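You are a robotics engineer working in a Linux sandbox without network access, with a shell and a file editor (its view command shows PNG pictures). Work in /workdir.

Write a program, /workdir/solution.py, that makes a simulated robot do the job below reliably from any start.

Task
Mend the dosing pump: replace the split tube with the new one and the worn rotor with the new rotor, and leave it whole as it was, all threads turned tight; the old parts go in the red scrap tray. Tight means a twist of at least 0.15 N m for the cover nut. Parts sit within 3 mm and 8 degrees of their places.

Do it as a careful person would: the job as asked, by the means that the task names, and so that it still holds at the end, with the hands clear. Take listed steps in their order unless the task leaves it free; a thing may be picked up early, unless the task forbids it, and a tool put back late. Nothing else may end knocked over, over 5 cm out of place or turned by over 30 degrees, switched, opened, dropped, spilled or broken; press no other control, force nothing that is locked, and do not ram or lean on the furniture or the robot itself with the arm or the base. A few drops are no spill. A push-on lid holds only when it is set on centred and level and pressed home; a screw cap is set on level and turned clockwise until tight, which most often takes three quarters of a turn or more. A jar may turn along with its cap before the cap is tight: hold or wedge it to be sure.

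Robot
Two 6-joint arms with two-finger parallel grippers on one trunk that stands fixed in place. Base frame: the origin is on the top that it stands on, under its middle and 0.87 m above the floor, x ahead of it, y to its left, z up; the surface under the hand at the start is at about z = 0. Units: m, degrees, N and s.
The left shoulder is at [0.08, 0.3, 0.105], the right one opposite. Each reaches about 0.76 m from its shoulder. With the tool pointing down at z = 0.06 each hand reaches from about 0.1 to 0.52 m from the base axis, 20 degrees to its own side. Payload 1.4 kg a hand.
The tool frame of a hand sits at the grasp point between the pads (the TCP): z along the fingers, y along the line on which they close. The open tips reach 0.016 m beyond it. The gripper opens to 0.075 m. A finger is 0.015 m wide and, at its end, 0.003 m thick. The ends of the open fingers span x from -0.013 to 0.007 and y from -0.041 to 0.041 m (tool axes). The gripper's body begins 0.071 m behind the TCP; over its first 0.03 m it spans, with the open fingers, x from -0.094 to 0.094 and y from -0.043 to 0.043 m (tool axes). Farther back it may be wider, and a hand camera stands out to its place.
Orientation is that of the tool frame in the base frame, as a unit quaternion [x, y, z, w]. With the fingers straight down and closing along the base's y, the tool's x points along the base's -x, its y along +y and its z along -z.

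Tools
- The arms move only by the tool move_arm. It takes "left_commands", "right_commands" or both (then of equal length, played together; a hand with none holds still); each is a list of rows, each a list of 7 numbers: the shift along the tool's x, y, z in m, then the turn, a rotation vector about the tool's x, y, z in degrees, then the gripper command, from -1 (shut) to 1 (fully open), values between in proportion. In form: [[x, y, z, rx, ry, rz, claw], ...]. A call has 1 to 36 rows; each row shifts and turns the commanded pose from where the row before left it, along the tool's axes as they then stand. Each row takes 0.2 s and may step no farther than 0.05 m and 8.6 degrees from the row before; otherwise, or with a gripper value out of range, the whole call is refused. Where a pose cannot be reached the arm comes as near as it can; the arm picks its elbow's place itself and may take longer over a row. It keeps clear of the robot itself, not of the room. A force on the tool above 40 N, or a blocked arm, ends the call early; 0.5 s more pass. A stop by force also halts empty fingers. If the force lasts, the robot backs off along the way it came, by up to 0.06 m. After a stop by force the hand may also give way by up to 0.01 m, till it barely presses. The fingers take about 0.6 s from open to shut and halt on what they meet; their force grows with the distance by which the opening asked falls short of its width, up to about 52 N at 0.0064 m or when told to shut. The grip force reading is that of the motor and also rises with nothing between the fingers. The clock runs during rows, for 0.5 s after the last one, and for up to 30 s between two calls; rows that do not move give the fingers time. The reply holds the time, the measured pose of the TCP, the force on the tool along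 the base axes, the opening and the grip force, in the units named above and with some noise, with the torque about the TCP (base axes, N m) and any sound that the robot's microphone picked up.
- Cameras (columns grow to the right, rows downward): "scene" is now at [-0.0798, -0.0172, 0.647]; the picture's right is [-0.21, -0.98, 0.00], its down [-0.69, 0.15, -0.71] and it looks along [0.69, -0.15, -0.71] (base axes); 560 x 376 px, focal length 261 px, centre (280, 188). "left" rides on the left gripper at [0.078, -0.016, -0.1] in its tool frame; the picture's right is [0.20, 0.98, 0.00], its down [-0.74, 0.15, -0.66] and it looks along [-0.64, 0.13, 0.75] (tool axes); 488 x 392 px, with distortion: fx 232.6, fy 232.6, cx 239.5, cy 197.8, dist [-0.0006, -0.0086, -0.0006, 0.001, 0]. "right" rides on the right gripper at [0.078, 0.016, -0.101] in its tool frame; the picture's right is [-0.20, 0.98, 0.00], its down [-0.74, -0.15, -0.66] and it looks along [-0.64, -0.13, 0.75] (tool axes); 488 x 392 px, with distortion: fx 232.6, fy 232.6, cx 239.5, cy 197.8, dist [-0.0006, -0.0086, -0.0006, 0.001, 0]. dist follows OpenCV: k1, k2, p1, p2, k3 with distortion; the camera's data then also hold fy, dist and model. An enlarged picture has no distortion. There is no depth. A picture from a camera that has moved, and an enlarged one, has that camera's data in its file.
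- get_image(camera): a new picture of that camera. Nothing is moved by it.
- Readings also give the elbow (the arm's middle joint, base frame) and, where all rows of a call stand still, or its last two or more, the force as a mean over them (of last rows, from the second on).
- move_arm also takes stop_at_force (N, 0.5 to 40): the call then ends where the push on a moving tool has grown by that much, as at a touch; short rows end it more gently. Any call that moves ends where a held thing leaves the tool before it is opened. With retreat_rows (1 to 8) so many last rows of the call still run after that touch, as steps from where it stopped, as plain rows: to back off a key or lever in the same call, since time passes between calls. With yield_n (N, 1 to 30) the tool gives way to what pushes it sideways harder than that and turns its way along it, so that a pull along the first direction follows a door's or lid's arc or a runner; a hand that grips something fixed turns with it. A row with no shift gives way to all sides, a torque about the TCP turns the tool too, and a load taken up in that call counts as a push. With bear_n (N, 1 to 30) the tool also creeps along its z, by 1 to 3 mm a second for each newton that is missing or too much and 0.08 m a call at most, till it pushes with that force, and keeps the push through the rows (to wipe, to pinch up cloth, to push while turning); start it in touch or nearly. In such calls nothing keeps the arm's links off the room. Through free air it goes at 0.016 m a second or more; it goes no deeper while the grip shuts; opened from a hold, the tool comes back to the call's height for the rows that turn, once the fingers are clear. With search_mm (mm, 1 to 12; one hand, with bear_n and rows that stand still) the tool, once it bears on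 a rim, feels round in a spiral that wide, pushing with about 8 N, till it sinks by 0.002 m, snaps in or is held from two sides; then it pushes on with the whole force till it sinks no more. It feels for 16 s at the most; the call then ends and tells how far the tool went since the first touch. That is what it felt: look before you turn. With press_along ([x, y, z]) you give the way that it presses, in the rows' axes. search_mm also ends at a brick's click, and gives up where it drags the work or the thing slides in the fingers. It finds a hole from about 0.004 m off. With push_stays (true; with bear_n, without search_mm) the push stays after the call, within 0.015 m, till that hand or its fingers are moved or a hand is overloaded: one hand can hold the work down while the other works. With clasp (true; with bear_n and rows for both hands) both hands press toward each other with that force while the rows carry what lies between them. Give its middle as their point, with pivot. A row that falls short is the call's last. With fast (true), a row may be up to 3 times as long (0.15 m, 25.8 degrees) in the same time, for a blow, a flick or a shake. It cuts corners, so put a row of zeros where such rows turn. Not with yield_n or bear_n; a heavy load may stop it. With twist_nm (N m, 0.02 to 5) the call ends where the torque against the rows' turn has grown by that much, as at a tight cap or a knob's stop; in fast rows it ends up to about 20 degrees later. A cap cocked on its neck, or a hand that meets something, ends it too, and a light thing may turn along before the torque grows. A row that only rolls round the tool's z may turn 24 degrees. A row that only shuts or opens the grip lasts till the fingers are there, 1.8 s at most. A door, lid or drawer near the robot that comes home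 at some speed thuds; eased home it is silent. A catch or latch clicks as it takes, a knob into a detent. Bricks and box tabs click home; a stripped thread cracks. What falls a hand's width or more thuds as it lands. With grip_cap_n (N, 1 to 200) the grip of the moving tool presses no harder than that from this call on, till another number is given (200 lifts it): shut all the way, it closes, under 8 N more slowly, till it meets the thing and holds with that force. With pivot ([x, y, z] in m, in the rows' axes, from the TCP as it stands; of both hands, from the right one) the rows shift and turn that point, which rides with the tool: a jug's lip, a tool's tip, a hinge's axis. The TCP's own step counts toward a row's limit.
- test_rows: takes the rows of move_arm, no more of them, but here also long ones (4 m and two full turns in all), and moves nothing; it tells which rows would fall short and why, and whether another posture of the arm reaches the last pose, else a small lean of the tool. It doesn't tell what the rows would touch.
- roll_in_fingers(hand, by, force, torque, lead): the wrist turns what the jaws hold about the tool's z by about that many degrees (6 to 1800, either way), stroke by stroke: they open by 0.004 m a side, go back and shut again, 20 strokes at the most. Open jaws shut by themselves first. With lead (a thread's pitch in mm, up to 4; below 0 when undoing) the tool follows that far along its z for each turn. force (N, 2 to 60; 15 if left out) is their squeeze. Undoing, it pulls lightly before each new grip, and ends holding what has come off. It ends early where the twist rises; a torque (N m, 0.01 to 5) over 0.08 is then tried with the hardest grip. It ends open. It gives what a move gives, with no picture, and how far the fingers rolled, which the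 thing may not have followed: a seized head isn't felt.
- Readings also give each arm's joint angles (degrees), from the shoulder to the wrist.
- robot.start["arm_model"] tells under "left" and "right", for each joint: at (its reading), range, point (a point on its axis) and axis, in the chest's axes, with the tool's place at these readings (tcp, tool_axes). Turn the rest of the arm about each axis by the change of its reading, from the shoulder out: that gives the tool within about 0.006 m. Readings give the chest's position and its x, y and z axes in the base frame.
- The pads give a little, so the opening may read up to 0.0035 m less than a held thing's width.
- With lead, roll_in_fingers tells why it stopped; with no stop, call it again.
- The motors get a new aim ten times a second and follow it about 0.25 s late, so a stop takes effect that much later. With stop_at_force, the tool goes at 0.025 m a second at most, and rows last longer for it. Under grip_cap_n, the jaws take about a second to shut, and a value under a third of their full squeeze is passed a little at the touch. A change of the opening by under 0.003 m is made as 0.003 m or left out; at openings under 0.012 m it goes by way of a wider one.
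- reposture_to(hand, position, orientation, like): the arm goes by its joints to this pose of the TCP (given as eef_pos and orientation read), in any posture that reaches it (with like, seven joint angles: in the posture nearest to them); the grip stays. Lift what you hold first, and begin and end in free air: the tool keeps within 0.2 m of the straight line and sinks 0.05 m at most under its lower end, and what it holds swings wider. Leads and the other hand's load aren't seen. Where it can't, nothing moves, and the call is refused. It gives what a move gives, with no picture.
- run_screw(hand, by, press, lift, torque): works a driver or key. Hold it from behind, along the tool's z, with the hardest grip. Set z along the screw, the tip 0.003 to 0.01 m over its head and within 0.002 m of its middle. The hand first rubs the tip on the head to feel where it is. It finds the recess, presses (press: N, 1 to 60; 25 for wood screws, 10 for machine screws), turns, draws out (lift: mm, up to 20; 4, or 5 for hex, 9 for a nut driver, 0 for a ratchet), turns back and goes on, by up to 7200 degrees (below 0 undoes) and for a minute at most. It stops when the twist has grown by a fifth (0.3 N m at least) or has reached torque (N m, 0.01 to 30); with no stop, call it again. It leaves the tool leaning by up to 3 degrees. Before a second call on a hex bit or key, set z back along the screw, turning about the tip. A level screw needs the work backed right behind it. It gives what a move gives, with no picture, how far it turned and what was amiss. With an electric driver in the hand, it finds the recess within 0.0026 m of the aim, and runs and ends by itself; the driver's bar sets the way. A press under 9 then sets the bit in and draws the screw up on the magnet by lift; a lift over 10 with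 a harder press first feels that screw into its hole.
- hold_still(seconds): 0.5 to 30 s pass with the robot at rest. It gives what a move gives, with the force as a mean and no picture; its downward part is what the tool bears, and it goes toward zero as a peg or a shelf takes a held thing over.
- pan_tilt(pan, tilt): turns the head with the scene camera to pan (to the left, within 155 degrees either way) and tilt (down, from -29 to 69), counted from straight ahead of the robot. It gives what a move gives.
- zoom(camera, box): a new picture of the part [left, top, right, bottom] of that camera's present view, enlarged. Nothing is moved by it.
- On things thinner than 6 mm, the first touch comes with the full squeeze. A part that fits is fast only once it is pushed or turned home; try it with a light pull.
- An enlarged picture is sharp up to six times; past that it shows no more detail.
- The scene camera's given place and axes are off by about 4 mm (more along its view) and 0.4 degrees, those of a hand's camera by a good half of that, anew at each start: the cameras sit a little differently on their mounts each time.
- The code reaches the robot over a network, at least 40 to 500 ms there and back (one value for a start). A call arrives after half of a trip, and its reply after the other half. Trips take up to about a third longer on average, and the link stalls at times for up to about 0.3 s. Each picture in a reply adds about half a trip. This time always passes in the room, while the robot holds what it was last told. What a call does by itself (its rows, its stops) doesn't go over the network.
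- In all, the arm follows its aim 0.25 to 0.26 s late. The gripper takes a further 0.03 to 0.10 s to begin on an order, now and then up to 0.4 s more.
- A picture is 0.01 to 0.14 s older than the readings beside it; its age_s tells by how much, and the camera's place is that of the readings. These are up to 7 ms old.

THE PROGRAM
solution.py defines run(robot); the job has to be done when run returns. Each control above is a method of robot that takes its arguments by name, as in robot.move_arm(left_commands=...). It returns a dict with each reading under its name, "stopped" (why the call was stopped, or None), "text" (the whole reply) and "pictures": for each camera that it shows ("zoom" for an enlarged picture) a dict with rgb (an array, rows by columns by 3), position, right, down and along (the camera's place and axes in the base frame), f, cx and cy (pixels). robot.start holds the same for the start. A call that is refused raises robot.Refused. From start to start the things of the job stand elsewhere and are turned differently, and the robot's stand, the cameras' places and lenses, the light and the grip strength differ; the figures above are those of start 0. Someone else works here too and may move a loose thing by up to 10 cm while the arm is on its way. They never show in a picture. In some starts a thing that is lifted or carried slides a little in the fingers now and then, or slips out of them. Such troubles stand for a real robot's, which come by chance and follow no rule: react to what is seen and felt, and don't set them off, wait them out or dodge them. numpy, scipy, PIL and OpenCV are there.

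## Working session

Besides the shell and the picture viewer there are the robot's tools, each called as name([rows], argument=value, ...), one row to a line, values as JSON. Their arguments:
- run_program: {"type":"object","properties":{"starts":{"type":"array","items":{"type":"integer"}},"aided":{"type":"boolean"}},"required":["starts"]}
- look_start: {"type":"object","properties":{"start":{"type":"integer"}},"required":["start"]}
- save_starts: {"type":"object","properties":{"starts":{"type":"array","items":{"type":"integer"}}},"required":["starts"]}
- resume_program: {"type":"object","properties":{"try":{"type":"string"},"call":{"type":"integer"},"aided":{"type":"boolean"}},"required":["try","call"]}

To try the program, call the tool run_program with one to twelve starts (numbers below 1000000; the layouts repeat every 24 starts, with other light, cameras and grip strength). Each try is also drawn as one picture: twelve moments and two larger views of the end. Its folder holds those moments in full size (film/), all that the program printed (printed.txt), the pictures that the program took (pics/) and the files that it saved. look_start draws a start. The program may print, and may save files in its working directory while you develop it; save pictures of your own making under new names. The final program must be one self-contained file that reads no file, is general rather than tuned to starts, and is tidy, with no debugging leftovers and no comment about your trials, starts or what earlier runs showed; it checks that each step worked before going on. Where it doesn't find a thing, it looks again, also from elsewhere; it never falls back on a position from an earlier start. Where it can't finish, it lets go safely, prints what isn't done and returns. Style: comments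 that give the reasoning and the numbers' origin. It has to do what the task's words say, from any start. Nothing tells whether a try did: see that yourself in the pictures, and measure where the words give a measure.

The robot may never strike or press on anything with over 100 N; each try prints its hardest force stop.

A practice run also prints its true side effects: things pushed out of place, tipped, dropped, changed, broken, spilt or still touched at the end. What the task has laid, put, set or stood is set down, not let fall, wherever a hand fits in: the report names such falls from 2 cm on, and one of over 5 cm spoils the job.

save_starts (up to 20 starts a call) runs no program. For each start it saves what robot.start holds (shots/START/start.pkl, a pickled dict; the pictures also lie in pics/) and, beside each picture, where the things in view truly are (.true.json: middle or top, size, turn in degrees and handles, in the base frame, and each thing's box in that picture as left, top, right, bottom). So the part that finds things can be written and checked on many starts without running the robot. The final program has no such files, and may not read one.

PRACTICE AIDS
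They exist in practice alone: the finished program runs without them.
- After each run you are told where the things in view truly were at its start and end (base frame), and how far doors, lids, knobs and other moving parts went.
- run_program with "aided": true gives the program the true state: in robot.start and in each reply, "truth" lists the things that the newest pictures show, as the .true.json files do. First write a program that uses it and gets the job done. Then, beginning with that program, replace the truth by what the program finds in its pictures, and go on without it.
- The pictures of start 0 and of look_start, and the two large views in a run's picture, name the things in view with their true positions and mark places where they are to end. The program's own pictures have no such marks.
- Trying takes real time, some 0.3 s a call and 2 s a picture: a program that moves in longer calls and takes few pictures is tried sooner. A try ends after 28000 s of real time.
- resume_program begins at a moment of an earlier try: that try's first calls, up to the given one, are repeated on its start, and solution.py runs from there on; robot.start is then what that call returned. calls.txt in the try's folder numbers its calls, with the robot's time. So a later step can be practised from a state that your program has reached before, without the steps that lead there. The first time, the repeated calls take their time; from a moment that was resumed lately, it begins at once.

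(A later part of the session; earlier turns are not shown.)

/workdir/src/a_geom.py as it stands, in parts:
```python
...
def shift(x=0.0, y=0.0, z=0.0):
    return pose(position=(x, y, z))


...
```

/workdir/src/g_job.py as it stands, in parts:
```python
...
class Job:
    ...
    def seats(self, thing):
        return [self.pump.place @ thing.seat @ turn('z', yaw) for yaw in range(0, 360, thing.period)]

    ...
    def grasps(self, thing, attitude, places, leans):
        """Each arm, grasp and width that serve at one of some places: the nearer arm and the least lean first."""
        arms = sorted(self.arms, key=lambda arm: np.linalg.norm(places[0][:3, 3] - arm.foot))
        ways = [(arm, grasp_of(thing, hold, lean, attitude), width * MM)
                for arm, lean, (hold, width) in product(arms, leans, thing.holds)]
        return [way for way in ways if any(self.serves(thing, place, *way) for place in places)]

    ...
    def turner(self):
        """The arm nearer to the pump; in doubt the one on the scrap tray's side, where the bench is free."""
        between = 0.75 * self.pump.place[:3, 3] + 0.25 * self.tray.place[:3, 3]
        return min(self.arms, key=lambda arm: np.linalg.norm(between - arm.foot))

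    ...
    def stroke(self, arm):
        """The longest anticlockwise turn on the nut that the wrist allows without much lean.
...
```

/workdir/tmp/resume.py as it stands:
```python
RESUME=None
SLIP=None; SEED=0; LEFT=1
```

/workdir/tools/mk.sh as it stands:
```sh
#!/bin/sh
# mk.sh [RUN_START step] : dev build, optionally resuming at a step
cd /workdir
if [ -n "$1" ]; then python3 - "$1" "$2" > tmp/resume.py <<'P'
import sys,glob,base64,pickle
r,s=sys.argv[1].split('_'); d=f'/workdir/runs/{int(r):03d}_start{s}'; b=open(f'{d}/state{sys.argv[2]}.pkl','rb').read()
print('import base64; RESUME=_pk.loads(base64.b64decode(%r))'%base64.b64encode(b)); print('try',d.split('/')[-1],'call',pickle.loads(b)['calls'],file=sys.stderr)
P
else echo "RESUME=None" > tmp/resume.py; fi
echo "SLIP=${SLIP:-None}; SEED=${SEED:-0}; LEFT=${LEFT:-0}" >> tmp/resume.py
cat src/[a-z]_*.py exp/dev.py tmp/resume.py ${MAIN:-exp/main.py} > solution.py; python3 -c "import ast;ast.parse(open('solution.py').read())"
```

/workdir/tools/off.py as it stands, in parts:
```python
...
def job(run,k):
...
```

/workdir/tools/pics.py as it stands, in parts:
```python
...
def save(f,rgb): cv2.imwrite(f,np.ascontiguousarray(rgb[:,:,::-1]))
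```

```bash
cd /workdir; ls runs/028_start147/pics | grep png | tr '\n' ' ' | cut -c1-3000
```

```text
000_left.png 000_right.png 000_scene.png 002_scene.png 007_zoom.png 008_zoom.png 009_zoom.png 010_zoom.png 012_zoom.png 014_zoom.png 016_zoom.png 017_zoom.png 018_zoom.png 019_zoom.png 024_zoom.png 025_zoom.png 029_zoom.png 030_zoom.png 031_zoom.png 032_zoom.png 033_zoom.png 037_zoom.png 038_zoom.png 043_zoom.png 049_zoom.png 051_zoom.png 058_zoom.png 087_zoom.png 112_zoom.png 135_zoom.png 147_zoom.png 152_zoom.png 163_zoom.png 166_zoom.png 171_zoom.png 175_zoom.png 178_zoom.png 188_zoom.png 197_zoom.png 201_zoom.png 205_zoom.png 209_zoom.png 214_zoom.png 215_zoom.png 226_zoom.png 231_zoom.png 235_zoom.png 240_zoom.png 249_zoom.png 250_zoom.png 260_zoom.png 268_zoom.png 269_zoom.png 273_zoom.png 277_zoom.png 282_zoom.png 292_zoom.png 293_zoom.png 298_zoom.png 299_zoom.png 304_zoom.png 305_zoom.png 311_zoom.png 312_zoom.png 314_zoom.png 315_zoom.png 320_zoom.png 321_zoom.png 328_zoom.png 329_zoom.png 335_zoom.png 336_zoom.png 341_zoom.png 342_zoom.png 376_zoom.png 377_zoom.png 383_zoom.png 384_zoom.png 389_zoom.png 390_zoom.png 391_zoom.png 397_zoom.png 402_zoom.png 407_zoom.png 413_zoom.png 414_zoom.png 420_zoom.png 421_zoom.png 436_zoom.png 437_zoom.png 443_zoom.png 448_zoom.png 453_zoom.png 459_zoom.png 460_zoom.png 466_zoom.png 467_zoom.png 476_zoom.png 477_zoom.png 500_zoom.png 501_zoom.png 505_zoom.png 506_zoom.png 509_zoom.png 512_zoom.png 522_zoom.png 523_zoom.png 528_zoom.png 529_zoom.png 548_zoom.png 553_zoom.png 558_zoom.png 564_zoom.png 580_zoom.png 597_zoom.png 612_zoom.png 625_zoom.png 626_zoom.png 
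```

```bash
cd /workdir; python3 - <<'P'
from PIL import Image
d='runs/028_start147/pics/'
ids=['397','402','407','414','420','421','436','437']
W=400
im=Image.new('RGB',(W*4,W*2))
for i,k in enumerate(ids):
    a=Image.open(d+k+'_zoom.png'); a.thumbnail((W,W)); im.paste(a,((i%4)*W,(i//4)*W))
im.save('tmp/m.png')
P
```

```text
(no output)
```

View /workdir/tmp/m.png

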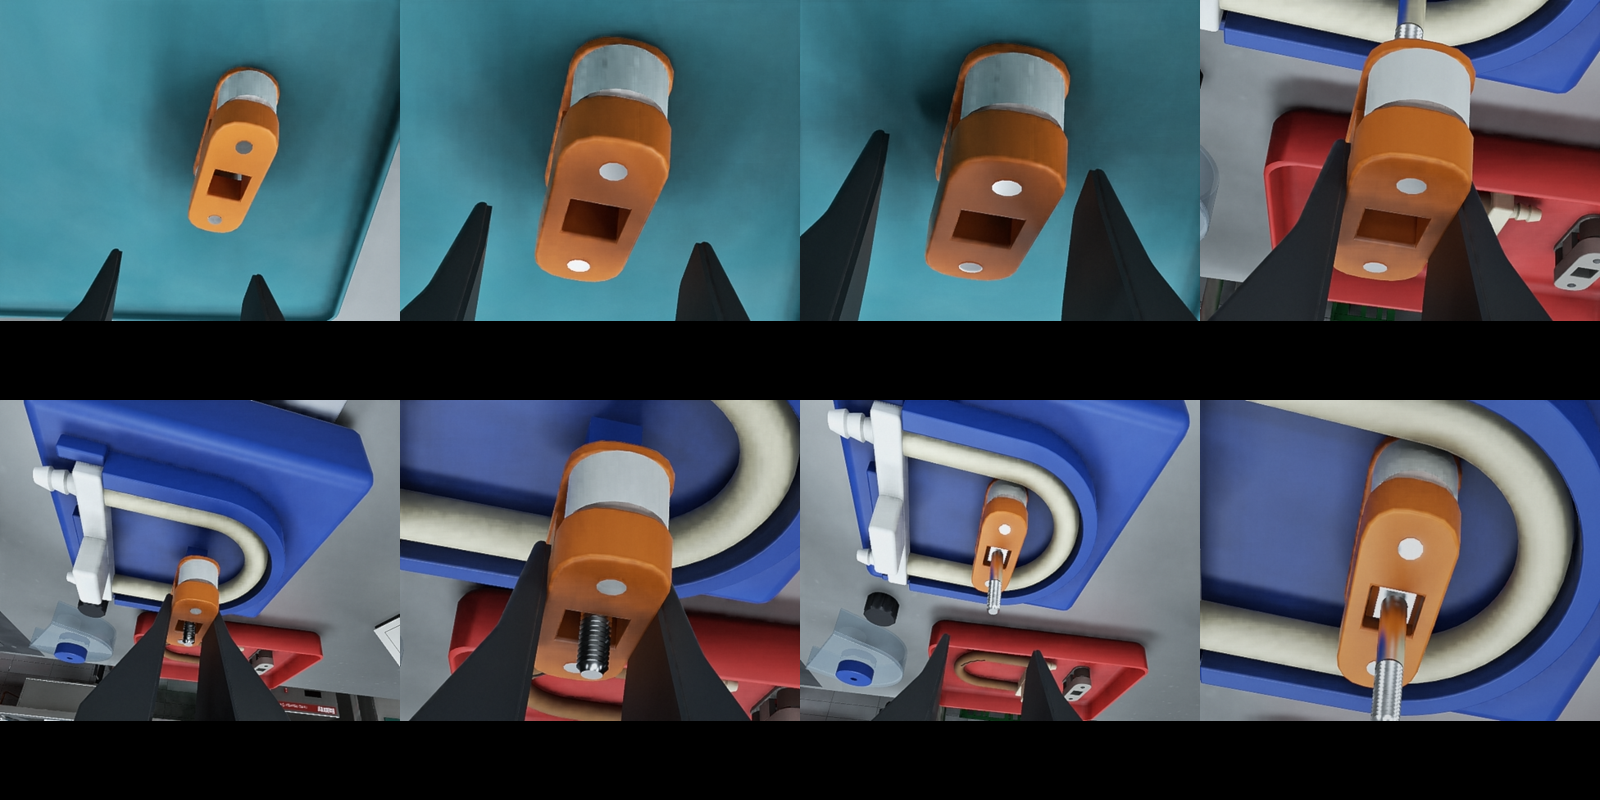

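run_program(starts=[12,13,14,15,16,17,18,19,20,21,22,23], aided=false)

```text
start 12: the program ran to its end; ended at 627 s after 499 calls; force stops 0; side effects: none; picture: runs/029_start12/film.png
truly, at the start (base frame, m): dosing pump middle [0.341, -0.055, 0.051], turned -113.0 degrees; new tube middle [0.325, 0.234, 0.021], turned -4.0 degrees; new rotor middle [0.23, 0.246, 0.016], turned 85.0 degrees; pump cover middle [0.35, -0.059, 0.069], turned -113.0 degrees; cover nut middle [0.346, -0.057, 0.1], turned -113.0 degrees; split tube middle [0.331, -0.051, 0.063], turned -113.0 degrees; worn rotor middle [0.346, -0.057, 0.058], turned -113.0 degrees; red scrap tray top [0.424, -0.285, 0.004], turned -72.0 degrees; scrap tray middle [0.424, -0.285, 0.016], turned -72.0 degrees; spares tray middle [0.349, 0.2, 0.006], turned -86.0 degrees; pump leaflet middle [0.701, -0.135, 0.133], turned -87.0 degrees
truly, at the end (base frame, m): dosing pump middle [0.341, -0.055, 0.051], turned -113.0 degrees; new tube middle [0.331, -0.051, 0.063], turned -113.0 degrees; new rotor middle [0.347, -0.057, 0.058], turned 67.0 degrees; pump cover middle [0.351, -0.059, 0.069], turned -113.0 degrees; cover nut middle [0.346, -0.057, 0.1], turned 85.0 degrees; split tube middle [0.412, -0.291, 0.021], turned 26.0 degrees; worn rotor middle [0.479, -0.267, 0.016], turned 115.0 degrees; red scrap tray top [0.424, -0.285, 0.004], turned -72.0 degrees; scrap tray middle [0.424, -0.285, 0.016], turned -72.0 degrees; spares tray middle [0.349, 0.2, 0.006], turned -86.0 degrees
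The pump is mended, and the old parts are in the scrap tray.

start 13: the program ran to its end; ended at 781 s after 611 calls; force stops 0; side effects: none; picture: runs/029_start13/film.png
truly, at the start (base frame, m): dosing pump middle [0.398, -0.053, 0.051], turned -94.0 degrees; new tube middle [0.389, 0.175, 0.021], turned 113.0 degrees; new rotor middle [0.386, 0.292, 0.016], turned 158.0 degrees; pump cover middle [0.409, -0.054, 0.069], turned -94.0 degrees; cover nut middle [0.404, -0.054, 0.1], turned -94.0 degrees; split tube middle [0.388, -0.053, 0.063], turned -94.0 degrees; worn rotor middle [0.404, -0.054, 0.058], turned -94.0 degrees; red scrap tray top [0.433, -0.286, 0.004], turned -93.0 degrees; scrap tray middle [0.433, -0.286, 0.016], turned -93.0 degrees; spares tray middle [0.344, 0.215, 0.006], turned -94.0 degrees; pump leaflet middle [0.696, -0.006, 0.133], turned -100.0 degrees
truly, at the end (base frame, m): dosing pump middle [0.399, -0.053, 0.051], turned -94.0 degrees; new tube middle [0.388, -0.053, 0.063], turned -95.0 degrees; new rotor middle [0.405, -0.054, 0.058], turned 86.0 degrees; pump cover middle [0.409, -0.055, 0.069], turned -94.0 degrees; cover nut middle [0.405, -0.054, 0.1], turned -142.0 degrees; split tube middle [0.403, -0.291, 0.021], turned 84.0 degrees; worn rotor middle [0.493, -0.294, 0.016], turned 83.0 degrees; red scrap tray top [0.433, -0.286, 0.004], turned -93.0 degrees; scrap tray middle [0.433, -0.286, 0.016], turned -93.0 degrees; spares tray middle [0.344, 0.215, 0.006], turned -94.0 degrees
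The pump is mended, and the old parts are in the scrap tray.

start 14: the program ran to its end; ended at 671 s after 555 calls; force stops 0; side effects: none; picture: runs/029_start14/film.png
truly, at the start (base frame, m): dosing pump middle [0.283, 0.02, 0.051], turned -85.0 degrees; new tube middle [0.457, 0.213, 0.021], turned -88.0 degrees; new rotor middle [0.306, 0.237, 0.016], turned 116.0 degrees; pump cover middle [0.293, 0.021, 0.069], turned -85.0 degrees; cover nut middle [0.289, 0.02, 0.1], turned -85.0 degrees; split tube middle [0.272, 0.019, 0.063], turned -85.0 degrees; worn rotor middle [0.289, 0.02, 0.058], turned -85.0 degrees; red scrap tray top [0.387, -0.277, 0.004], turned -94.0 degrees; scrap tray middle [0.387, -0.277, 0.016], turned -94.0 degrees; spares tray middle [0.423, 0.26, 0.006], turned -86.0 degrees; pump leaflet middle [0.74, -0.047, 0.133], turned -87.0 degrees
truly, at the end (base frame, m): dosing pump middle [0.282, 0.02, 0.051], turned -85.0 degrees; new tube middle [0.273, 0.019, 0.063], turned -85.0 degrees; new rotor middle [0.289, 0.02, 0.058], turned 95.0 degrees; pump cover middle [0.293, 0.02, 0.069], turned -85.0 degrees; cover nut middle [0.288, 0.02, 0.1], turned -37.0 degrees; split tube middle [0.357, -0.275, 0.021], turned 91.0 degrees; worn rotor middle [0.445, -0.28, 0.016], turned 91.0 degrees; red scrap tray top [0.387, -0.277, 0.004], turned -94.0 degrees; scrap tray middle [0.387, -0.277, 0.016], turned -94.0 degrees; spares tray middle [0.423, 0.26, 0.006], turned -86.0 degrees
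The pump is mended, and the old parts are in the scrap tray.

start 15: the program ran to its end; ended at 804 s after 540 calls; force stops 0; side effects: none; picture: runs/029_start15/film.png
truly, at the start (base frame, m): dosing pump middle [0.338, -0.042, 0.051], turned -86.0 degrees; new tube middle [0.417, 0.171, 0.021], turned -104.0 degrees; new rotor middle [0.304, 0.262, 0.016], turned -139.0 degrees; pump cover middle [0.348, -0.041, 0.069], turned -86.0 degrees; cover nut middle [0.344, -0.041, 0.1], turned -86.0 degrees; split tube middle [0.327, -0.042, 0.063], turned -86.0 degrees; worn rotor middle [0.344, -0.041, 0.058], turned -86.0 degrees; red scrap tray top [0.366, -0.257, 0.004], turned -93.0 degrees; scrap tray middle [0.366, -0.257, 0.016], turned -93.0 degrees; spares tray middle [0.413, 0.218, 0.006], turned -93.0 degrees; pump leaflet middle [0.73, -0.068, 0.133], turned -100.0 degrees
truly, at the end (base frame, m): dosing pump middle [0.337, -0.041, 0.051], turned -87.0 degrees; new tube middle [0.328, -0.042, 0.063], turned -87.0 degrees; new rotor middle [0.343, -0.041, 0.058], turned 94.0 degrees; pump cover middle [0.348, -0.041, 0.069], turned -86.0 degrees; cover nut middle [0.343, -0.041, 0.1], turned -34.0 degrees; split tube middle [0.336, -0.255, 0.021], turned 91.0 degrees; worn rotor middle [0.428, -0.26, 0.016], turned 90.0 degrees; red scrap tray top [0.366, -0.257, 0.004], turned -93.0 degrees; scrap tray middle [0.366, -0.257, 0.016], turned -93.0 degrees; spares tray middle [0.413, 0.218, 0.006], turned -93.0 degrees
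The pump is mended, and the old parts are in the scrap tray.

start 16: the program ran to its end; ended at 863 s after 595 calls; force stops 0; side effects: none; picture: runs/029_start16/film.png
truly, at the start (base frame, m): dosing pump middle [0.329, 0.01, 0.051], turned -113.0 degrees; new tube middle [0.403, 0.332, 0.021], turned 103.0 degrees; new rotor middle [0.287, 0.237, 0.016], turned 77.0 degrees; pump cover middle [0.338, 0.006, 0.069], turned -113.0 degrees; cover nut middle [0.334, 0.008, 0.1], turned -113.0 degrees; split tube middle [0.319, 0.014, 0.063], turned -113.0 degrees; worn rotor middle [0.334, 0.008, 0.058], turned -113.0 degrees; red scrap tray top [0.378, -0.255, 0.004], turned -95.0 degrees; spares tray middle [0.369, 0.273, 0.006], turned -88.0 degrees; scrap tray middle [0.378, -0.255, 0.016], turned -95.0 degrees; pump leaflet middle [0.751, 0.143, 0.133], turned -93.0 degrees
truly, at the end (base frame, m): dosing pump middle [0.329, 0.009, 0.051], turned -113.0 degrees; new tube middle [0.32, 0.013, 0.063], turned -113.0 degrees; new rotor middle [0.335, 0.007, 0.058], turned -113.0 degrees; pump cover middle [0.338, 0.005, 0.069], turned -114.0 degrees; cover nut middle [0.335, 0.007, 0.1], turned 65.0 degrees; split tube middle [0.351, -0.257, 0.021], turned 92.0 degrees; worn rotor middle [0.438, -0.266, 0.016], turned 91.0 degrees; red scrap tray top [0.378, -0.255, 0.004], turned -95.0 degrees; spares tray middle [0.369, 0.273, 0.006], turned -88.0 degrees; scrap tray middle [0.378, -0.255, 0.016], turned -95.0 degrees
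The pump is mended, and the old parts are in the scrap tray.

start 17: the program ran to its end; ended at 691 s after 550 calls; force stops 0; side effects: none; picture: runs/029_start17/film.png
truly, at the start (base frame, m): dosing pump middle [0.277, -0.007, 0.051], turned -108.0 degrees; new tube middle [0.389, 0.222, 0.021], turned -172.0 degrees; new rotor middle [0.296, 0.238, 0.016], turned 129.0 degrees; pump cover middle [0.287, -0.01, 0.069], turned -108.0 degrees; cover nut middle [0.282, -0.009, 0.1], turned -108.0 degrees; split tube middle [0.267, -0.004, 0.063], turned -108.0 degrees; worn rotor middle [0.282, -0.009, 0.058], turned -108.0 degrees; red scrap tray top [0.417, -0.249, 0.004], turned -81.0 degrees; spares tray middle [0.352, 0.27, 0.006], turned -92.0 degrees; scrap tray middle [0.417, -0.249, 0.016], turned -81.0 degrees; pump leaflet middle [0.759, 0.133, 0.133], turned -95.0 degrees
truly, at the end (base frame, m): dosing pump middle [0.277, -0.007, 0.051], turned -108.0 degrees; new tube middle [0.268, -0.004, 0.063], turned -108.0 degrees; new rotor middle [0.283, -0.009, 0.058], turned 71.0 degrees; pump cover middle [0.287, -0.011, 0.069], turned -108.0 degrees; cover nut middle [0.283, -0.009, 0.1], turned 154.0 degrees; split tube middle [0.387, -0.256, 0.021], turned 111.0 degrees; worn rotor middle [0.476, -0.242, 0.016], turned 110.0 degrees; red scrap tray top [0.417, -0.249, 0.004], turned -81.0 degrees; spares tray middle [0.352, 0.27, 0.006], turned -92.0 degrees; scrap tray middle [0.417, -0.249, 0.016], turned -81.0 degrees
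The pump is mended, and the old parts are in the scrap tray.

start 18: the program ran to its end; ended at 704 s after 490 calls; force stops 0; side effects: none; picture: runs/029_start18/film.png
truly, at the start (base frame, m): dosing pump middle [0.207, -0.069, 0.051], turned -134.0 degrees; new tube middle [0.389, 0.286, 0.021], turned 78.0 degrees; new rotor middle [0.439, 0.152, 0.016], turned -45.0 degrees; pump cover middle [0.215, -0.077, 0.069], turned -134.0 degrees; cover nut middle [0.211, -0.074, 0.1], turned -134.0 degrees; split tube middle [0.2, -0.062, 0.063], turned -134.0 degrees; worn rotor middle [0.211, -0.074, 0.058], turned -134.0 degrees; red scrap tray top [0.466, -0.182, 0.004], turned -78.0 degrees; spares tray middle [0.388, 0.205, 0.006], turned -93.0 degrees; scrap tray middle [0.466, -0.182, 0.016], turned -78.0 degrees; pump leaflet middle [0.734, -0.069, 0.133], turned -90.0 degrees
truly, at the end (base frame, m): dosing pump middle [0.207, -0.069, 0.051], turned -134.0 degrees; new tube middle [0.2, -0.062, 0.063], turned -134.0 degrees; new rotor middle [0.211, -0.074, 0.058], turned -134.0 degrees; pump cover middle [0.214, -0.077, 0.069], turned -134.0 degrees; cover nut middle [0.211, -0.074, 0.1], turned 33.0 degrees; split tube middle [0.434, -0.19, 0.021], turned 89.0 degrees; worn rotor middle [0.526, -0.171, 0.016], turned 89.0 degrees; red scrap tray top [0.466, -0.182, 0.004], turned -78.0 degrees; spares tray middle [0.388, 0.205, 0.006], turned -93.0 degrees; scrap tray middle [0.466, -0.182, 0.016], turned -78.0 degrees
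The pump is mended, and the old parts are in the scrap tray.

start 19: the program ran to its end; ended at 907 s after 555 calls; force stops 0; side effects: none; picture: runs/029_start19/film.png
truly, at the start (base frame, m): dosing pump middle [0.261, 0.004, 0.051], turned -77.0 degrees; new tube middle [0.465, 0.261, 0.021], turned 70.0 degrees; new rotor middle [0.361, 0.268, 0.016], turned -106.0 degrees; pump cover middle [0.272, 0.006, 0.069], turned -77.0 degrees; cover nut middle [0.267, 0.005, 0.1], turned -77.0 degrees; split tube middle [0.251, 0.002, 0.063], turned -77.0 degrees; worn rotor middle [0.267, 0.005, 0.058], turned -77.0 degrees; red scrap tray top [0.427, -0.225, 0.004], turned -89.0 degrees; spares tray middle [0.447, 0.266, 0.006], turned -86.0 degrees; scrap tray middle [0.427, -0.225, 0.016], turned -89.0 degrees; pump leaflet middle [0.74, 0.131, 0.133], turned -90.0 degrees
truly, at the end (base frame, m): dosing pump middle [0.26, 0.005, 0.051], turned -78.0 degrees; new tube middle [0.25, 0.003, 0.063], turned -78.0 degrees; new rotor middle [0.266, 0.006, 0.058], turned 102.0 degrees; pump cover middle [0.27, 0.007, 0.069], turned -78.0 degrees; cover nut middle [0.266, 0.006, 0.1], turned -18.0 degrees; split tube middle [0.398, -0.228, 0.021], turned 104.0 degrees; worn rotor middle [0.487, -0.228, 0.016], turned 104.0 degrees; red scrap tray top [0.427, -0.225, 0.004], turned -89.0 degrees; spares tray middle [0.447, 0.266, 0.006], turned -86.0 degrees; scrap tray middle [0.427, -0.225, 0.016], turned -89.0 degrees
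The pump is mended, and the old parts are in the scrap tray.

start 20: the program ran to its end; ended at 764 s after 631 calls; force stops 0; side effects: none; picture: runs/029_start20/film.png
truly, at the start (base frame, m): dosing pump middle [0.412, -0.061, 0.051], turned -96.0 degrees; new tube middle [0.343, 0.244, 0.021], turned 3.0 degrees; new rotor middle [0.261, 0.202, 0.016], turned -136.0 degrees; pump cover middle [0.423, -0.063, 0.069], turned -96.0 degrees; cover nut middle [0.418, -0.062, 0.1], turned -96.0 degrees; split tube middle [0.402, -0.06, 0.063], turned -96.0 degrees; worn rotor middle [0.418, -0.062, 0.058], turned -96.0 degrees; red scrap tray top [0.355, -0.26, 0.004], turned -83.0 degrees; scrap tray middle [0.355, -0.26, 0.016], turned -83.0 degrees; spares tray middle [0.361, 0.206, 0.006], turned -85.0 degrees; pump leaflet middle [0.69, 0.052, 0.133], turned -99.0 degrees
truly, at the end (base frame, m): dosing pump middle [0.413, -0.062, 0.051], turned -95.0 degrees; new tube middle [0.403, -0.06, 0.063], turned -96.0 degrees; new rotor middle [0.419, -0.062, 0.058], turned -95.0 degrees; pump cover middle [0.423, -0.062, 0.069], turned -95.0 degrees; cover nut middle [0.419, -0.062, 0.1], turned 63.0 degrees; split tube middle [0.326, -0.266, 0.021], turned 92.0 degrees; worn rotor middle [0.418, -0.253, 0.016], turned 92.0 degrees; red scrap tray top [0.355, -0.26, 0.004], turned -83.0 degrees; scrap tray middle [0.355, -0.26, 0.016], turned -83.0 degrees; spares tray middle [0.361, 0.206, 0.006], turned -85.0 degrees
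The pump is mended, and the old parts are in the scrap tray.

start 21: the program ran to its end; ended at 669 s after 521 calls; force stops 0; side effects: none; picture: runs/029_start21/film.png
truly, at the start (base frame, m): dosing pump middle [0.304, -0.005, 0.051], turned -104.0 degrees; new tube middle [0.461, 0.247, 0.021], turned -3.0 degrees; new rotor middle [0.343, 0.225, 0.016], turned -161.0 degrees; pump cover middle [0.314, -0.007, 0.069], turned -104.0 degrees; cover nut middle [0.309, -0.006, 0.1], turned -104.0 degrees; split tube middle [0.294, -0.002, 0.063], turned -104.0 degrees; worn rotor middle [0.309, -0.006, 0.058], turned -104.0 degrees; red scrap tray top [0.431, -0.245, 0.004], turned -96.0 degrees; spares tray middle [0.419, 0.267, 0.006], turned -89.0 degrees; scrap tray middle [0.431, -0.245, 0.016], turned -96.0 degrees; pump leaflet middle [0.761, 0.107, 0.133], turned -75.0 degrees
truly, at the end (base frame, m): dosing pump middle [0.304, -0.005, 0.051], turned -104.0 degrees; new tube middle [0.294, -0.003, 0.063], turned -104.0 degrees; new rotor middle [0.31, -0.007, 0.058], turned 76.0 degrees; pump cover middle [0.314, -0.008, 0.069], turned -105.0 degrees; cover nut middle [0.309, -0.006, 0.1], turned 89.0 degrees; split tube middle [0.419, -0.245, 0.021], turned -20.0 degrees; worn rotor middle [0.492, -0.251, 0.016], turned -110.0 degrees; red scrap tray top [0.432, -0.245, 0.004], turned -96.0 degrees; spares tray middle [0.419, 0.267, 0.006], turned -89.0 degrees; scrap tray middle [0.432, -0.245, 0.016], turned -96.0 degrees
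The pump is mended, and the old parts are in the scrap tray.

start 22: the program ran to its end; ended at 595 s after 478 calls; force stops 0; side effects: none; picture: runs/029_start22/film.png
truly, at the start (base frame, m): dosing pump middle [0.303, -0.005, 0.051], turned -122.0 degrees; new tube middle [0.485, 0.319, 0.021], turned -123.0 degrees; new rotor middle [0.335, 0.308, 0.016], turned -95.0 degrees; pump cover middle [0.312, -0.01, 0.069], turned -122.0 degrees; cover nut middle [0.309, -0.008, 0.1], turned -122.0 degrees; split tube middle [0.295, 0.001, 0.063], turned -122.0 degrees; worn rotor middle [0.309, -0.008, 0.058], turned -122.0 degrees; red scrap tray top [0.367, -0.239, 0.004], turned -84.0 degrees; spares tray middle [0.454, 0.265, 0.006], turned -90.0 degrees; scrap tray middle [0.367, -0.239, 0.016], turned -84.0 degrees; pump leaflet middle [0.721, 0.128, 0.133], turned -93.0 degrees
truly, at the end (base frame, m): dosing pump middle [0.304, -0.005, 0.051], turned -122.0 degrees; new tube middle [0.294, 0.001, 0.063], turned -122.0 degrees; new rotor middle [0.308, -0.008, 0.058], turned -122.0 degrees; pump cover middle [0.312, -0.011, 0.069], turned -122.0 degrees; cover nut middle [0.309, -0.008, 0.1], turned 114.0 degrees; split tube middle [0.351, -0.245, 0.021], turned -175.0 degrees; worn rotor middle [0.427, -0.237, 0.016], turned 95.0 degrees; red scrap tray top [0.367, -0.239, 0.004], turned -84.0 degrees; scrap tray middle [0.367, -0.239, 0.016], turned -84.0 degrees; spares tray middle [0.454, 0.265, 0.006], turned -90.0 degrees
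The pump is mended, and the old parts are in the scrap tray.

start 23: the program ran to its end; ended at 492 s after 423 calls; force stops 0; side effects: none; picture: runs/029_start23/film.png
truly, at the start (base frame, m): dosing pump middle [0.261, -0.013, 0.051], turned -117.0 degrees; new tube middle [0.463, 0.315, 0.021], turned 86.0 degrees; new rotor middle [0.421, 0.234, 0.016], turned -180.0 degrees; pump cover middle [0.271, -0.018, 0.069], turned -117.0 degrees; cover nut middle [0.267, -0.016, 0.1], turned -117.0 degrees; split tube middle [0.252, -0.008, 0.063], turned -117.0 degrees; worn rotor middle [0.267, -0.016, 0.058], turned -117.0 degrees; red scrap tray top [0.378, -0.242, 0.004], turned -75.0 degrees; spares tray middle [0.416, 0.272, 0.006], turned -92.0 degrees; scrap tray middle [0.378, -0.242, 0.016], turned -75.0 degrees; pump leaflet middle [0.758, -0.089, 0.133], turned -84.0 degrees
truly, at the end (base frame, m): dosing pump middle [0.261, -0.013, 0.051], turned -117.0 degrees; new tube middle [0.253, -0.009, 0.063], turned -117.0 degrees; new rotor middle [0.267, -0.016, 0.058], turned 63.0 degrees; pump cover middle [0.271, -0.018, 0.069], turned -116.0 degrees; cover nut middle [0.444, -0.026, 0.009], turned -65.0 degrees; split tube middle [0.348, -0.251, 0.021], turned 108.0 degrees; worn rotor middle [0.436, -0.227, 0.016], turned 108.0 degrees; red scrap tray top [0.378, -0.242, 0.004], turned -75.0 degrees; spares tray middle [0.416, 0.272, 0.006], turned -92.0 degrees; scrap tray middle [0.378, -0.242, 0.016], turned -75.0 degrees
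Stopped: the cover nut is out of reach. Not done: put the nut on, tighten the nut.
```

View /workdir/runs/029_start23/film.png

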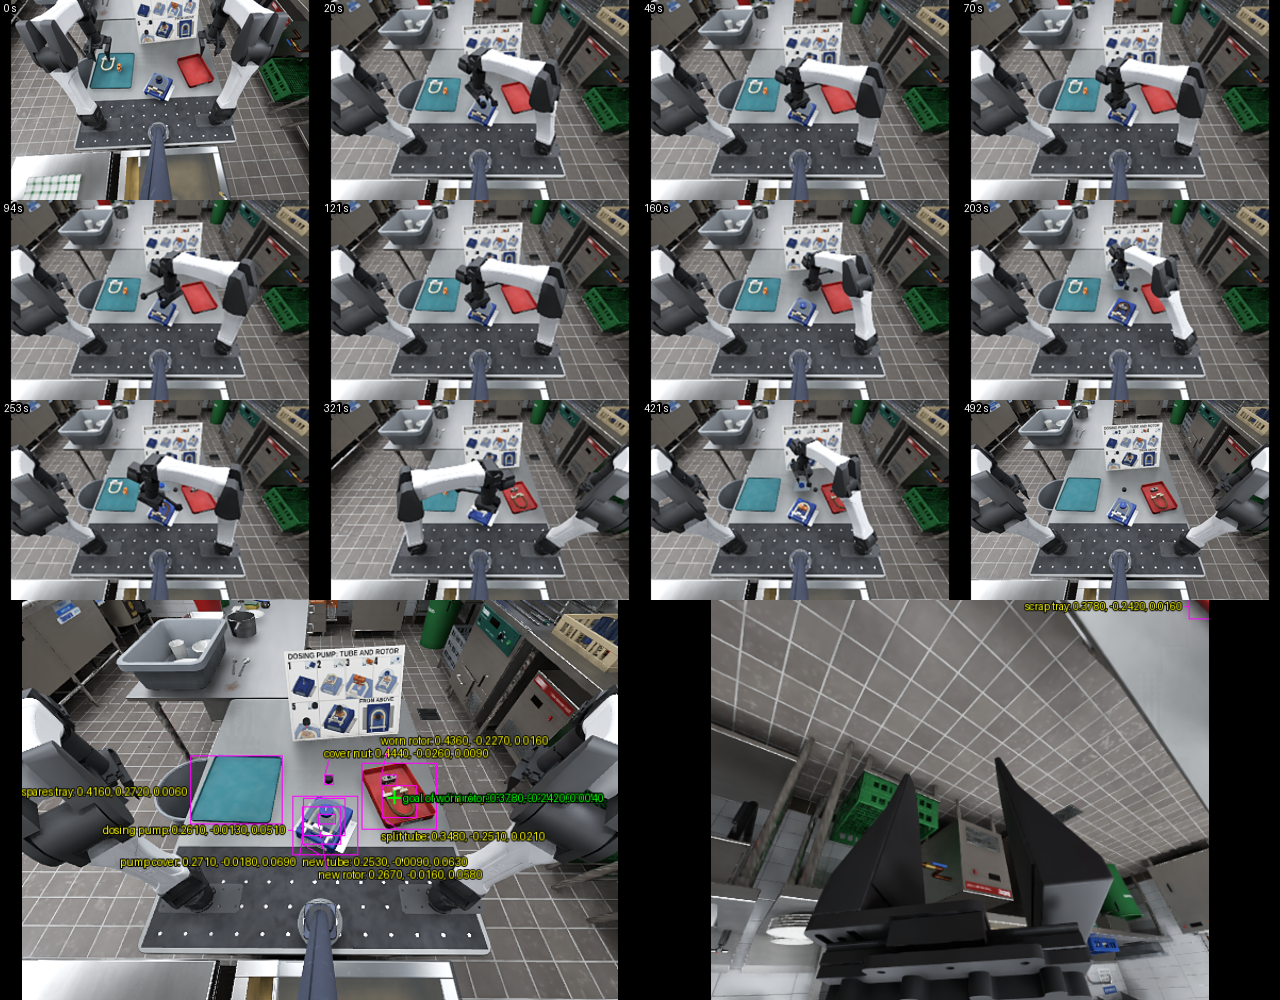

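```bash
cd /workdir; tail -75 runs/029_start23/calls.txt | cut -c1-160 | tr '\n' ';'; echo; ls runs/029_start23/pics | grep png | tail -30 | tr '\n' ' '; cat exp/dev.py exp/main.py; cat tools/o.sh
```

```text
349 416.1 s move_arm;350 420.9 s move_arm;351 421.7 s move_arm;352 422.6 s move_arm;353 423.4 s move_arm;354 424.2 s move_arm;355 424.3 s zoom;356 425.5 s move_arm;357 426.5 s move_arm;358 427.4 s move_arm;359 427.4 s zoom;360 428.5 s move_arm;361 429.4 s move_arm;362 430.2 s move_arm;363 431.0 s move_arm;364 431.1 s zoom;365 432.1 s move_arm;366 433.1 s move_arm;367 433.9 s move_arm;368 434.7 s move_arm;369 436.2 s move_arm;370 438.4 s move_arm;371 441.1 s move_arm;372 441.9 s move_arm;373 442.1 s zoom;374 442.6 s zoom;375 443.6 s move_arm;376 444.4 s move_arm;377 445.2 s move_arm;378 446.1 s move_arm;379 446.2 s zoom;380 446.7 s zoom;381 447.6 s move_arm;382 448.4 s move_arm;383 449.2 s move_arm;384 450.0 s move_arm;385 452.0 s move_arm;386 452.1 s zoom;387 452.7 s zoom;388 453.7 s move_arm;389 454.5 s move_arm;390 455.3 s move_arm;391 456.1 s move_arm;392 456.9 s move_arm;393 457.7 s move_arm;394 458.6 s move_arm;395 459.5 s move_arm;396 459.6 s zoom;397 460.2 s zoom;398 461.1 s move_arm;399 462.0 s move_arm;400 462.8 s move_arm;401 463.6 s move_arm;402 464.4 s move_arm;403 465.2 s move_arm;404 466.0 s move_arm;405 466.8 s move_arm;406 467.6 s move_arm;407 468.4 s move_arm;408 469.5 s move_arm;409 470.3 s move_arm;410 471.3 s move_arm;411 473.3 s move_arm;412 473.4 s zoom;413 473.9 s zoom;414 475.7 s move_arm;415 479.1 s move_arm;416 479.9 s move_arm;417 480.0 s zoom;418 480.5 s zoom;419 483.0 s move_arm;420 486.8 s move_arm;421 486.9 s zoom;422 487.6 s zoom;423 492.2 s zoom;
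329_zoom.png 334_zoom.png 339_zoom.png 340_zoom.png 352_zoom.png 353_zoom.png 358_zoom.png 359_zoom.png 365_zoom.png 366_zoom.png 386_zoom.png 387_zoom.png 397_zoom.png 401_zoom.png 406_zoom.png 415_zoom.png 416_zoom.png 422_zoom.png 423_zoom.png 429_zoom.png 430_zoom.png 439_zoom.png 440_zoom.png 456_zoom.png 457_zoom.png 461_zoom.png 462_zoom.png 465_zoom.png 466_zoom.png 467_zoom.png 
import sys, pickle as _pk, time as _tm
np.set_printoptions(precision=2, suppress=True, linewidth=200)
_OUT=open('out.txt','w'); _TR=[]; _ROBOT=[None]
_T0=_tm.time()
def say(*a): print('[%d|%d]'%(_ROBOT[0].last.get('time',0),_tm.time()-_T0),*[round(float(x),4) if isinstance(x,(float,np.floating)) else x for x in a],file=_OUT,flush=True)
def six(T): return np.r_[T[:3,3]*1000,np.degrees(Rotation.from_matrix(T[:3,:3]).as_rotvec())].round(1)
_SOL={}
def trace(name,p,solids,place,others,*info):
    n=len(_TR); say('#%d'%n,name,*[round(float(i),2) if isinstance(i,(float,np.floating)) else i for i in info])
    pack=lambda L:[([_SOL.setdefault(id(s),(s,(s.paint,s.points.astype(np.float32))))[1] for s in S],T) for S,T in L]
    _TR.append(dict(name=name,pics=[dict(jpg=cv2.imencode('.jpg',p.rgb.astype(np.uint8),[1,95,cv2.IMWRITE_JPEG_SAMPLING_FACTOR,cv2.IMWRITE_JPEG_SAMPLING_FACTOR_444])[1],f=p.f,cx=p.centre[0],cy=p.centre[1],position=p.camera[:3,3],right=p.camera[:3,0],down=p.camera[:3,1],along=p.camera[:3,2])],things=pack([(solids,inverse(p.camera)@place)]),others=pack(p.seen(others))))
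def truth(name):
    t=_ROBOT[0].truth.get(name)
    return (t['centre'],t['yaw'],t['tilt']) if t else ''
_JOB=[None]; _SLIPS={}; _RNG=[None]
def inject(s,kw):
    J=_JOB[0]
    if not J or not SLIP: return
    for a in J.arms:
        key=a.name+'_commands'; rows=kw.get(key)
        if rows and a.load and len(rows)>=4 and np.linalg.norm(np.array(rows)[:,:3],axis=1).sum()>0.03 and _SLIPS.get(a.load.name,0)<SLIP[1] and _RNG[0].random()<SLIP[0]*(2 if len(rows)>11 else 1):
            _SLIPS[a.load.name]=_SLIPS.get(a.load.name,0)+1; k=int(_RNG[0].integers(1,len(rows)-1))
            kw[key]=[r if i<k else r[:6]+[min(1,2*(a.bite+0.008)/OPEN-1)] for i,r in enumerate(rows[:k+4])]; say('INJECT',a.load.name,k,len(rows))
            return key
class Log:
    def __init__(s,robot):
        s.robot=robot; s.start=robot.start; s.Refused=robot.Refused; s.items=[('start',{},s.strip(robot.start))]; s.last=robot.start; s.truth={}; s.see(robot.start)
    def see(s,r):
        for t in r.get('truth',[]): s.truth[t['name']]=t
    def strip(s,r):
        r=dict(r)
        if 'pictures' in r: r['pictures']={k:{a:b for a,b in v.items() if a!='rgb'} for k,v in r['pictures'].items()}
        return r
    def __getattr__(s,n):
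        f=getattr(s.robot,n)
        def g(**kw):
            slip=n=='move_arm' and inject(s,kw)
            r=f(**kw)
            if slip:
                s.items.append((n,kw,s.strip(r))); kw={slip:[[0,0,0,0,0,0,-1]]}; r=dict(f(**kw)); r['stopped']='slip'
            s.items.append((n,kw,s.strip(r))); s.see(r)
            if 'left_eef_pos' in r: s.last=r
            extra=[l for l in r['text'].split('\n') if not l.startswith(('time:','left_','right_','chest ','head pan','taken','stops so far')) and 'joints allow a turn' not in l and 'of its own' not in l]
            if extra or r['stopped']: say('   call',len(s.items)-1,n,'STOP' if r['stopped'] else '',' | '.join(extra))
            return r
        return g
_run=run
def run(robot):
    R=Log(robot); _ROBOT[0]=R; t0=_tm.time()
    try: main(R)
    except Exception:
        import traceback; say('CRASH',' < '.join('%s:%d'%(f.name,f.lineno) for f in traceback.extract_tb(sys.exc_info()[2])[::-1]),repr(sys.exc_info()[1]))
    finally:
        say('real',round(_tm.time()-t0),'cpu',round(_tm.process_time())); _pk.dump(R.items,open('log.pkl','wb')); _pk.dump(_TR,open('trace.pkl','wb'))
def _state(J):
    d=dict(things={t.name:t.place for t in (J.pump,J.tray,*J.parts)},fitted={t.name:s for t,s in J.fitted.items()},ready=[a.name for a in J.ready],
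           arms={a.name:{k:getattr(a,k) for k in('mount','offset','skew','jaw','aim','reading','angles','width')} for a in J.arms},head=J.head.wide.camera,before=J.before and dict(jpg=cv2.imencode('.jpg',J.before.rgb.astype(np.uint8),[1,92])[1],f=J.before.f,cx=J.before.centre[0],cy=J.before.centre[1]))
    st={k:v for k,v in J.robot.start.items() if k!='truth'}
    st['pictures']={k:{a:(b if a!='rgb' else b.shape) for a,b in v.items()} for k,v in st['pictures'].items()}
    d['start']=st; d['truth']=J.robot.truth; d['calls']=len(J.robot.items)-1+(RESUME['calls'] if RESUME else 0)
    return d
def checkpoint(J,steps):
    R=J.robot
    if _JOB[0] is None:
        _JOB[0]=J; _RNG[0]=np.random.default_rng(int(abs(R.start['right_eef_pos'][2]*1e4+R.start['pictures']['scene']['position'][0]*1e6))+SEED)
        if RESUME:
            by={t.name:t for t in (J.pump,J.tray,*J.parts)}; del steps[:RESUME['step']]
            for n,p in RESUME['things'].items(): by[n].place=p
            J.fitted={by[n]:s for n,s in RESUME['fitted'].items()}; J.ready={a for a in J.arms if a.name in RESUME['ready']}
            for a in J.arms: a.__dict__.update(RESUME['arms'][a.name])
            J.head.wide.camera=RESUME['head']; b=RESUME.get('before')
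            if b: J.before=Picture(dict(b,rgb=cv2.imdecode(b['jpg'],1),right=(1,0,0),down=(0,1,0),along=(0,0,1),position=(0,0,0))); J.before.camera=RESUME['head']; J.latest=J.before
    k=len(J.steps())-len(steps); d=_state(J); d['step']=k; _pk.dump(d,open('state%d.pkl'%k,'wb')); say('=== STEP',k,steps[0][0],'after call',d['calls'])
def main(R):
    if RESUME:
        st=dict(RESUME['start']); st['pictures']={k:{a:(b if a!='rgb' else np.zeros(b,np.uint8)) for a,b in v.items()} for k,v in st['pictures'].items()}
        R.start=st; R.truth.update(RESUME['truth'])
    _run(R)
    say('END',*[(n,truth(n)) for n in('dosing pump','new tube','new rotor','pump cover','cover nut')])
if LEFT: Job.turner=lambda self:self.left
#!/bin/sh
# o.sh run start [grep pattern] [width]
grep -E "${3:-.}" /workdir/runs/$(printf %03d $1)_start$2/out.txt | grep -v "^  File\|^    \|^Traceback" | sed -E 's/ +/ /g; s/\[ /[/g; s/^\[([0-9]+)\|[0-9]+\]/\1/' | cut -c1-${4:-150}
```

```bash
cd /workdir; tools/mk.sh; cat tools/q11.py | head -60
```

```text
from off import *
import time
def before(J):
    b=J.S['before']; p=Picture(dict(b,rgb=cv2.imdecode(b['jpg'],1),right=(1,0,0),down=(0,1,0),along=(0,0,1),position=(0,0,0))); p.camera=J.S['head']; return p
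class Done(Exception): pass
def trial(J,t,place,step):
    log=[]
    t.place=place; J.fitted.pop(t,None)
    J.reach_round=lambda *a:None
    def take(arm,thing,grasp,width): arm.load,arm.hold,arm.bite=thing,inverse(grasp),width; log.append('%s%d/%d'%(arm.name[0],width*1000,180-tilt(thing.place@grasp)))
    def put(arm,goal,base=None): log.append('->%d'%(180-tilt(goal@inverse(arm.hold)))); arm.load.place=goal; arm.load=None
    J.take=take; J.set_down=put
    J.where=lambda thing,w=Job.where:(thing.place if thing not in J.fitted else J.pump.place@J.fitted[thing])
    try: step(t)
    except Missed: return True,log
    except Trouble as e: return False,log
    finally:
        for a in J.arms: a.load=None
if __name__=='__main__':
    rng=np.random.default_rng(0)
    for run,k,name,rolls in (('24_96',6,'new_rotor',(90,-90,180)),('24_74',8,'nut',(90,180)),('24_77',6,'new_rotor',(90,-90)),('24_100',8,'nut',(90,180))):
        J=job(run,k); pic=before(J); J.head.photo=lambda *a:pic; t=getattr(J,name); home=moved(t.place,t.middle); ok=0
        for i in range(8):
            for _ in range(99):
                xy=home[:2]+(J.pump.place[:2,3]-home[:2])*rng.random()+rng.normal(0,0.04,2); roll=rng.choice(rolls)
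                p=shift(*xy,0.002)@t.lying(turn('z',rng.uniform(0,360))@turn('x',roll))
                if not any(o.touches(J.where(o),moved(p,t.points),0.004) for o in J.around(t,p)): break
            t0=time.time(); r,log=trial(J,t,p,J.set_upright); print(run,name,xy.round(2),roll,round(heading(p[:3,0])),'pump',np.linalg.norm(xy-J.pump.place[:2,3]).round(2),r,log,round(time.time()-t0),flush=True)
```

run_program(starts=[23], aided=true)

```text
start 23: the program ran to its end; ended at 716 s after 570 calls; force stops 0; side effects: none; picture: runs/030_start23/film.png
truly, at the start (base frame, m): dosing pump middle [0.261, -0.013, 0.051], turned -117.0 degrees; new tube middle [0.463, 0.315, 0.021], turned 86.0 degrees; new rotor middle [0.421, 0.234, 0.016], turned -180.0 degrees; pump cover middle [0.271, -0.018, 0.069], turned -117.0 degrees; cover nut middle [0.267, -0.016, 0.1], turned -117.0 degrees; split tube middle [0.252, -0.008, 0.063], turned -117.0 degrees; worn rotor middle [0.267, -0.016, 0.058], turned -117.0 degrees; red scrap tray top [0.378, -0.242, 0.004], turned -75.0 degrees; spares tray middle [0.416, 0.272, 0.006], turned -92.0 degrees; scrap tray middle [0.378, -0.242, 0.016], turned -75.0 degrees; pump leaflet middle [0.758, -0.089, 0.133], turned -84.0 degrees
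truly, at the end (base frame, m): dosing pump middle [0.262, -0.013, 0.051], turned -117.0 degrees; new tube middle [0.253, -0.008, 0.063], turned -117.0 degrees; new rotor middle [0.266, -0.016, 0.058], turned 63.0 degrees; pump cover middle [0.271, -0.018, 0.069], turned -116.0 degrees; cover nut middle [0.267, -0.016, 0.1], turned 112.0 degrees; split tube middle [0.346, -0.251, 0.021], turned 108.0 degrees; worn rotor middle [0.438, -0.227, 0.016], turned 108.0 degrees; red scrap tray top [0.378, -0.242, 0.004], turned -75.0 degrees; spares tray middle [0.416, 0.272, 0.006], turned -92.0 degrees; scrap tray middle [0.378, -0.242, 0.016], turned -75.0 degrees
The pump is mended, and the old parts are in the scrap tray.
```

```bash
cd /workdir; tools/final.sh; tools/o.sh 30 23 "plan|STEP|stroke|MISSED|set |LOST" 200; cat tools/off.py
```

```text
1541 lines []
0 === STEP 0 look over the bench after call 0
9 === STEP 1 take the nut off after call 17
18 stroke 8 184.0
157 plan cover nut right -114 8 8 0.029 [382.5 -112.5 0. -0. -0. -116.9] True
169 set cover nut [0.9 0.8 0.7 0.1 0.2 0.4] ([0.384, -0.118, 0.009], -85.0, 0)
169 === STEP 2 take the cover off after call 126
176 plan pump cover right -250 18 18 0.038 [458.5 -38. 0. -0. -0. -116.6] True
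209 set pump cover [1.3 1.5 1.4 0.2 -0.1 0.1] ([0.463, -0.046, 0.023], -117.0, 0)
209 === STEP 3 scrap the worn rotor after call 157
209 plan worn rotor right -180 6 6 0.02 [441.9 -227.2 6.5 -0.1 0.1 107.9] True
245 set worn rotor [0.2 0.4 0.7 0.1 0.4 -0.1] ([0.438, -0.227, 0.016], 108.0, 0)
245 === STEP 4 scrap the split tube after call 189
245 plan split tube right -180 6 6 0.011 [330.2 -245.5 4.1 0.7 0.7 108. ] True
281 set split tube [-1.1 0.9 -0.2 0.3 0. 0. ] ([0.346, -0.251, 0.021], 108.0, 0)
281 === STEP 5 fit the new tube after call 219
281 plan new tube left 0 0 0 0.011 [270.1 -15.2 47.8 0.2 -0.2 -116.6] True
297 MISSED new tube sight < reach_round < move < put_in ([0.386, 0.298, 0.021], 86.0, 0)
302 plan new tube left 0 1 0 0.011 [270.1 -15.2 47.8 0.2 -0.2 -116.6] True
357 === STEP 6 fit the new rotor after call 291
357 plan new rotor left 0 6 6 0.02 [270.1 -15.2 47.8 0.2 -0.2 -116.6] True
422 === STEP 7 put the cover on after call 361
422 plan pump cover right -250 18 18 0.038 [270.1 -15.2 47.8 0.2 -0.2 -116.6] True
483 === STEP 8 put the nut on after call 421
483 plan cover nut right 36 4 4 0.029 [270. -15.1 92.8 0.1 -0.2 -96.6] True
575 === STEP 9 tighten the nut after call 498
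575 stroke 4 208.0
"""offline Job from a checkpoint"""
import sys,glob,pickle,json; sys.path.insert(0,'/workdir/tools')
for f in sorted(glob.glob('/workdir/src/[a-z]_*.py')): exec(compile(open(f).read(),f,'exec'))
np.set_printoptions(precision=3,suppress=True,linewidth=200)
def say(*a): pass
def trace(*a): pass
def truth(n): return ''
def six(T): return np.r_[T[:3,3]*1000,np.degrees(Rotation.from_matrix(T[:3,:3]).as_rotvec())].round(1)
class Fake:
    Refused=Exception
def job(run,k):
    r,s=run.split('_'); d=f'/workdir/runs/{int(r):03d}_start{s}'; S=pickle.load(open(f'{d}/state{k}.pkl','rb'))
    R=Fake(); st=dict(S['start']); st['pictures']={k:{a:(b if a!='rgb' else np.zeros(b,np.uint8)) for a,b in v.items()} for k,v in st['pictures'].items()}; R.start=st
    J=Job(R); by={t.name:t for t in (J.pump,J.tray,*J.parts)}
    for n,p in S['things'].items(): by[n].place=p
    J.fitted={by[n]:s for n,s in S['fitted'].items()}
    for a in J.arms: a.__dict__.update(S['arms'][a.name])
    J.head.wide.camera=S['head']; J.park=lambda arm:None; J.dir=d; J.S=S
    return J
def picture(path):
    j=json.load(open(path.replace('.png','.json'))); j['rgb']=cv2.imread(path)[...,::-1]; return j
```

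```bash
cd /workdir/tools; cat > q13.py <<'P'
from off import *
J=job('30_23',8)
print('stroke',J.stroke(J.right),J.turner().name, J.pump.place[:3,3], J.right.offset, J.left.offset, J.nut.place[:3,3])
for xy in ((0.444,-0.026),(0.443,-0.018),(0.45,-0.02)):
    J.nut.place=shift(*xy,0.001)
    for lean in range(0,26,4):
        ways=J.grasps(J.nut,J.nut.place,[J.nut.place],[lean])
        plan=J.plan(J.nut,ways,J.seats(J.nut)) if ways else None
        print(xy,lean,{a.name:sum(w[0] is a for w in ways) for a in J.arms},plan and plan[0].name)
P
python3 q13.py
```

```text
stroke Stroke(lean=4, first=np.float64(62.11908452615151), last=np.float64(262.1190845261515)) right [ 0.27  -0.015  0.002] [-0.004  0.012  0.002] [ 0.002 -0.007  0.   ] [ 0.383 -0.114  0.001]
(0.444, -0.026) 0 {'right': 0, 'left': 0} None
(0.444, -0.026) 4 {'right': 0, 'left': 0} None
(0.444, -0.026) 8 {'right': 0, 'left': 0} None
(0.444, -0.026) 12 {'right': 7, 'left': 0} right
(0.444, -0.026) 16 {'right': 5, 'left': 4} right
(0.444, -0.026) 20 {'right': 6, 'left': 5} right
(0.444, -0.026) 24 {'right': 6, 'left': 5} right
(0.443, -0.018) 0 {'right': 0, 'left': 0} None
(0.443, -0.018) 4 {'right': 0, 'left': 0} None
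(0.443, -0.018) 8 {'right': 0, 'left': 0} None
(0.443, -0.018) 12 {'right': 7, 'left': 4} right
(0.443, -0.018) 16 {'right': 5, 'left': 4} right
(0.443, -0.018) 20 {'right': 6, 'left': 5} right
(0.443, -0.018) 24 {'right': 6, 'left': 5} right
(0.45, -0.02) 0 {'right': 0, 'left': 0} None
(0.45, -0.02) 4 {'right': 0, 'left': 0} None
(0.45, -0.02) 8 {'right': 0, 'left': 0} None
(0.45, -0.02) 12 {'right': 5, 'left': 0} right
(0.45, -0.02) 16 {'right': 7, 'left': 6} right
(0.45, -0.02) 20 {'right': 7, 'left': 6} right
(0.45, -0.02) 24 {'right': 7, 'left': 6} right
```

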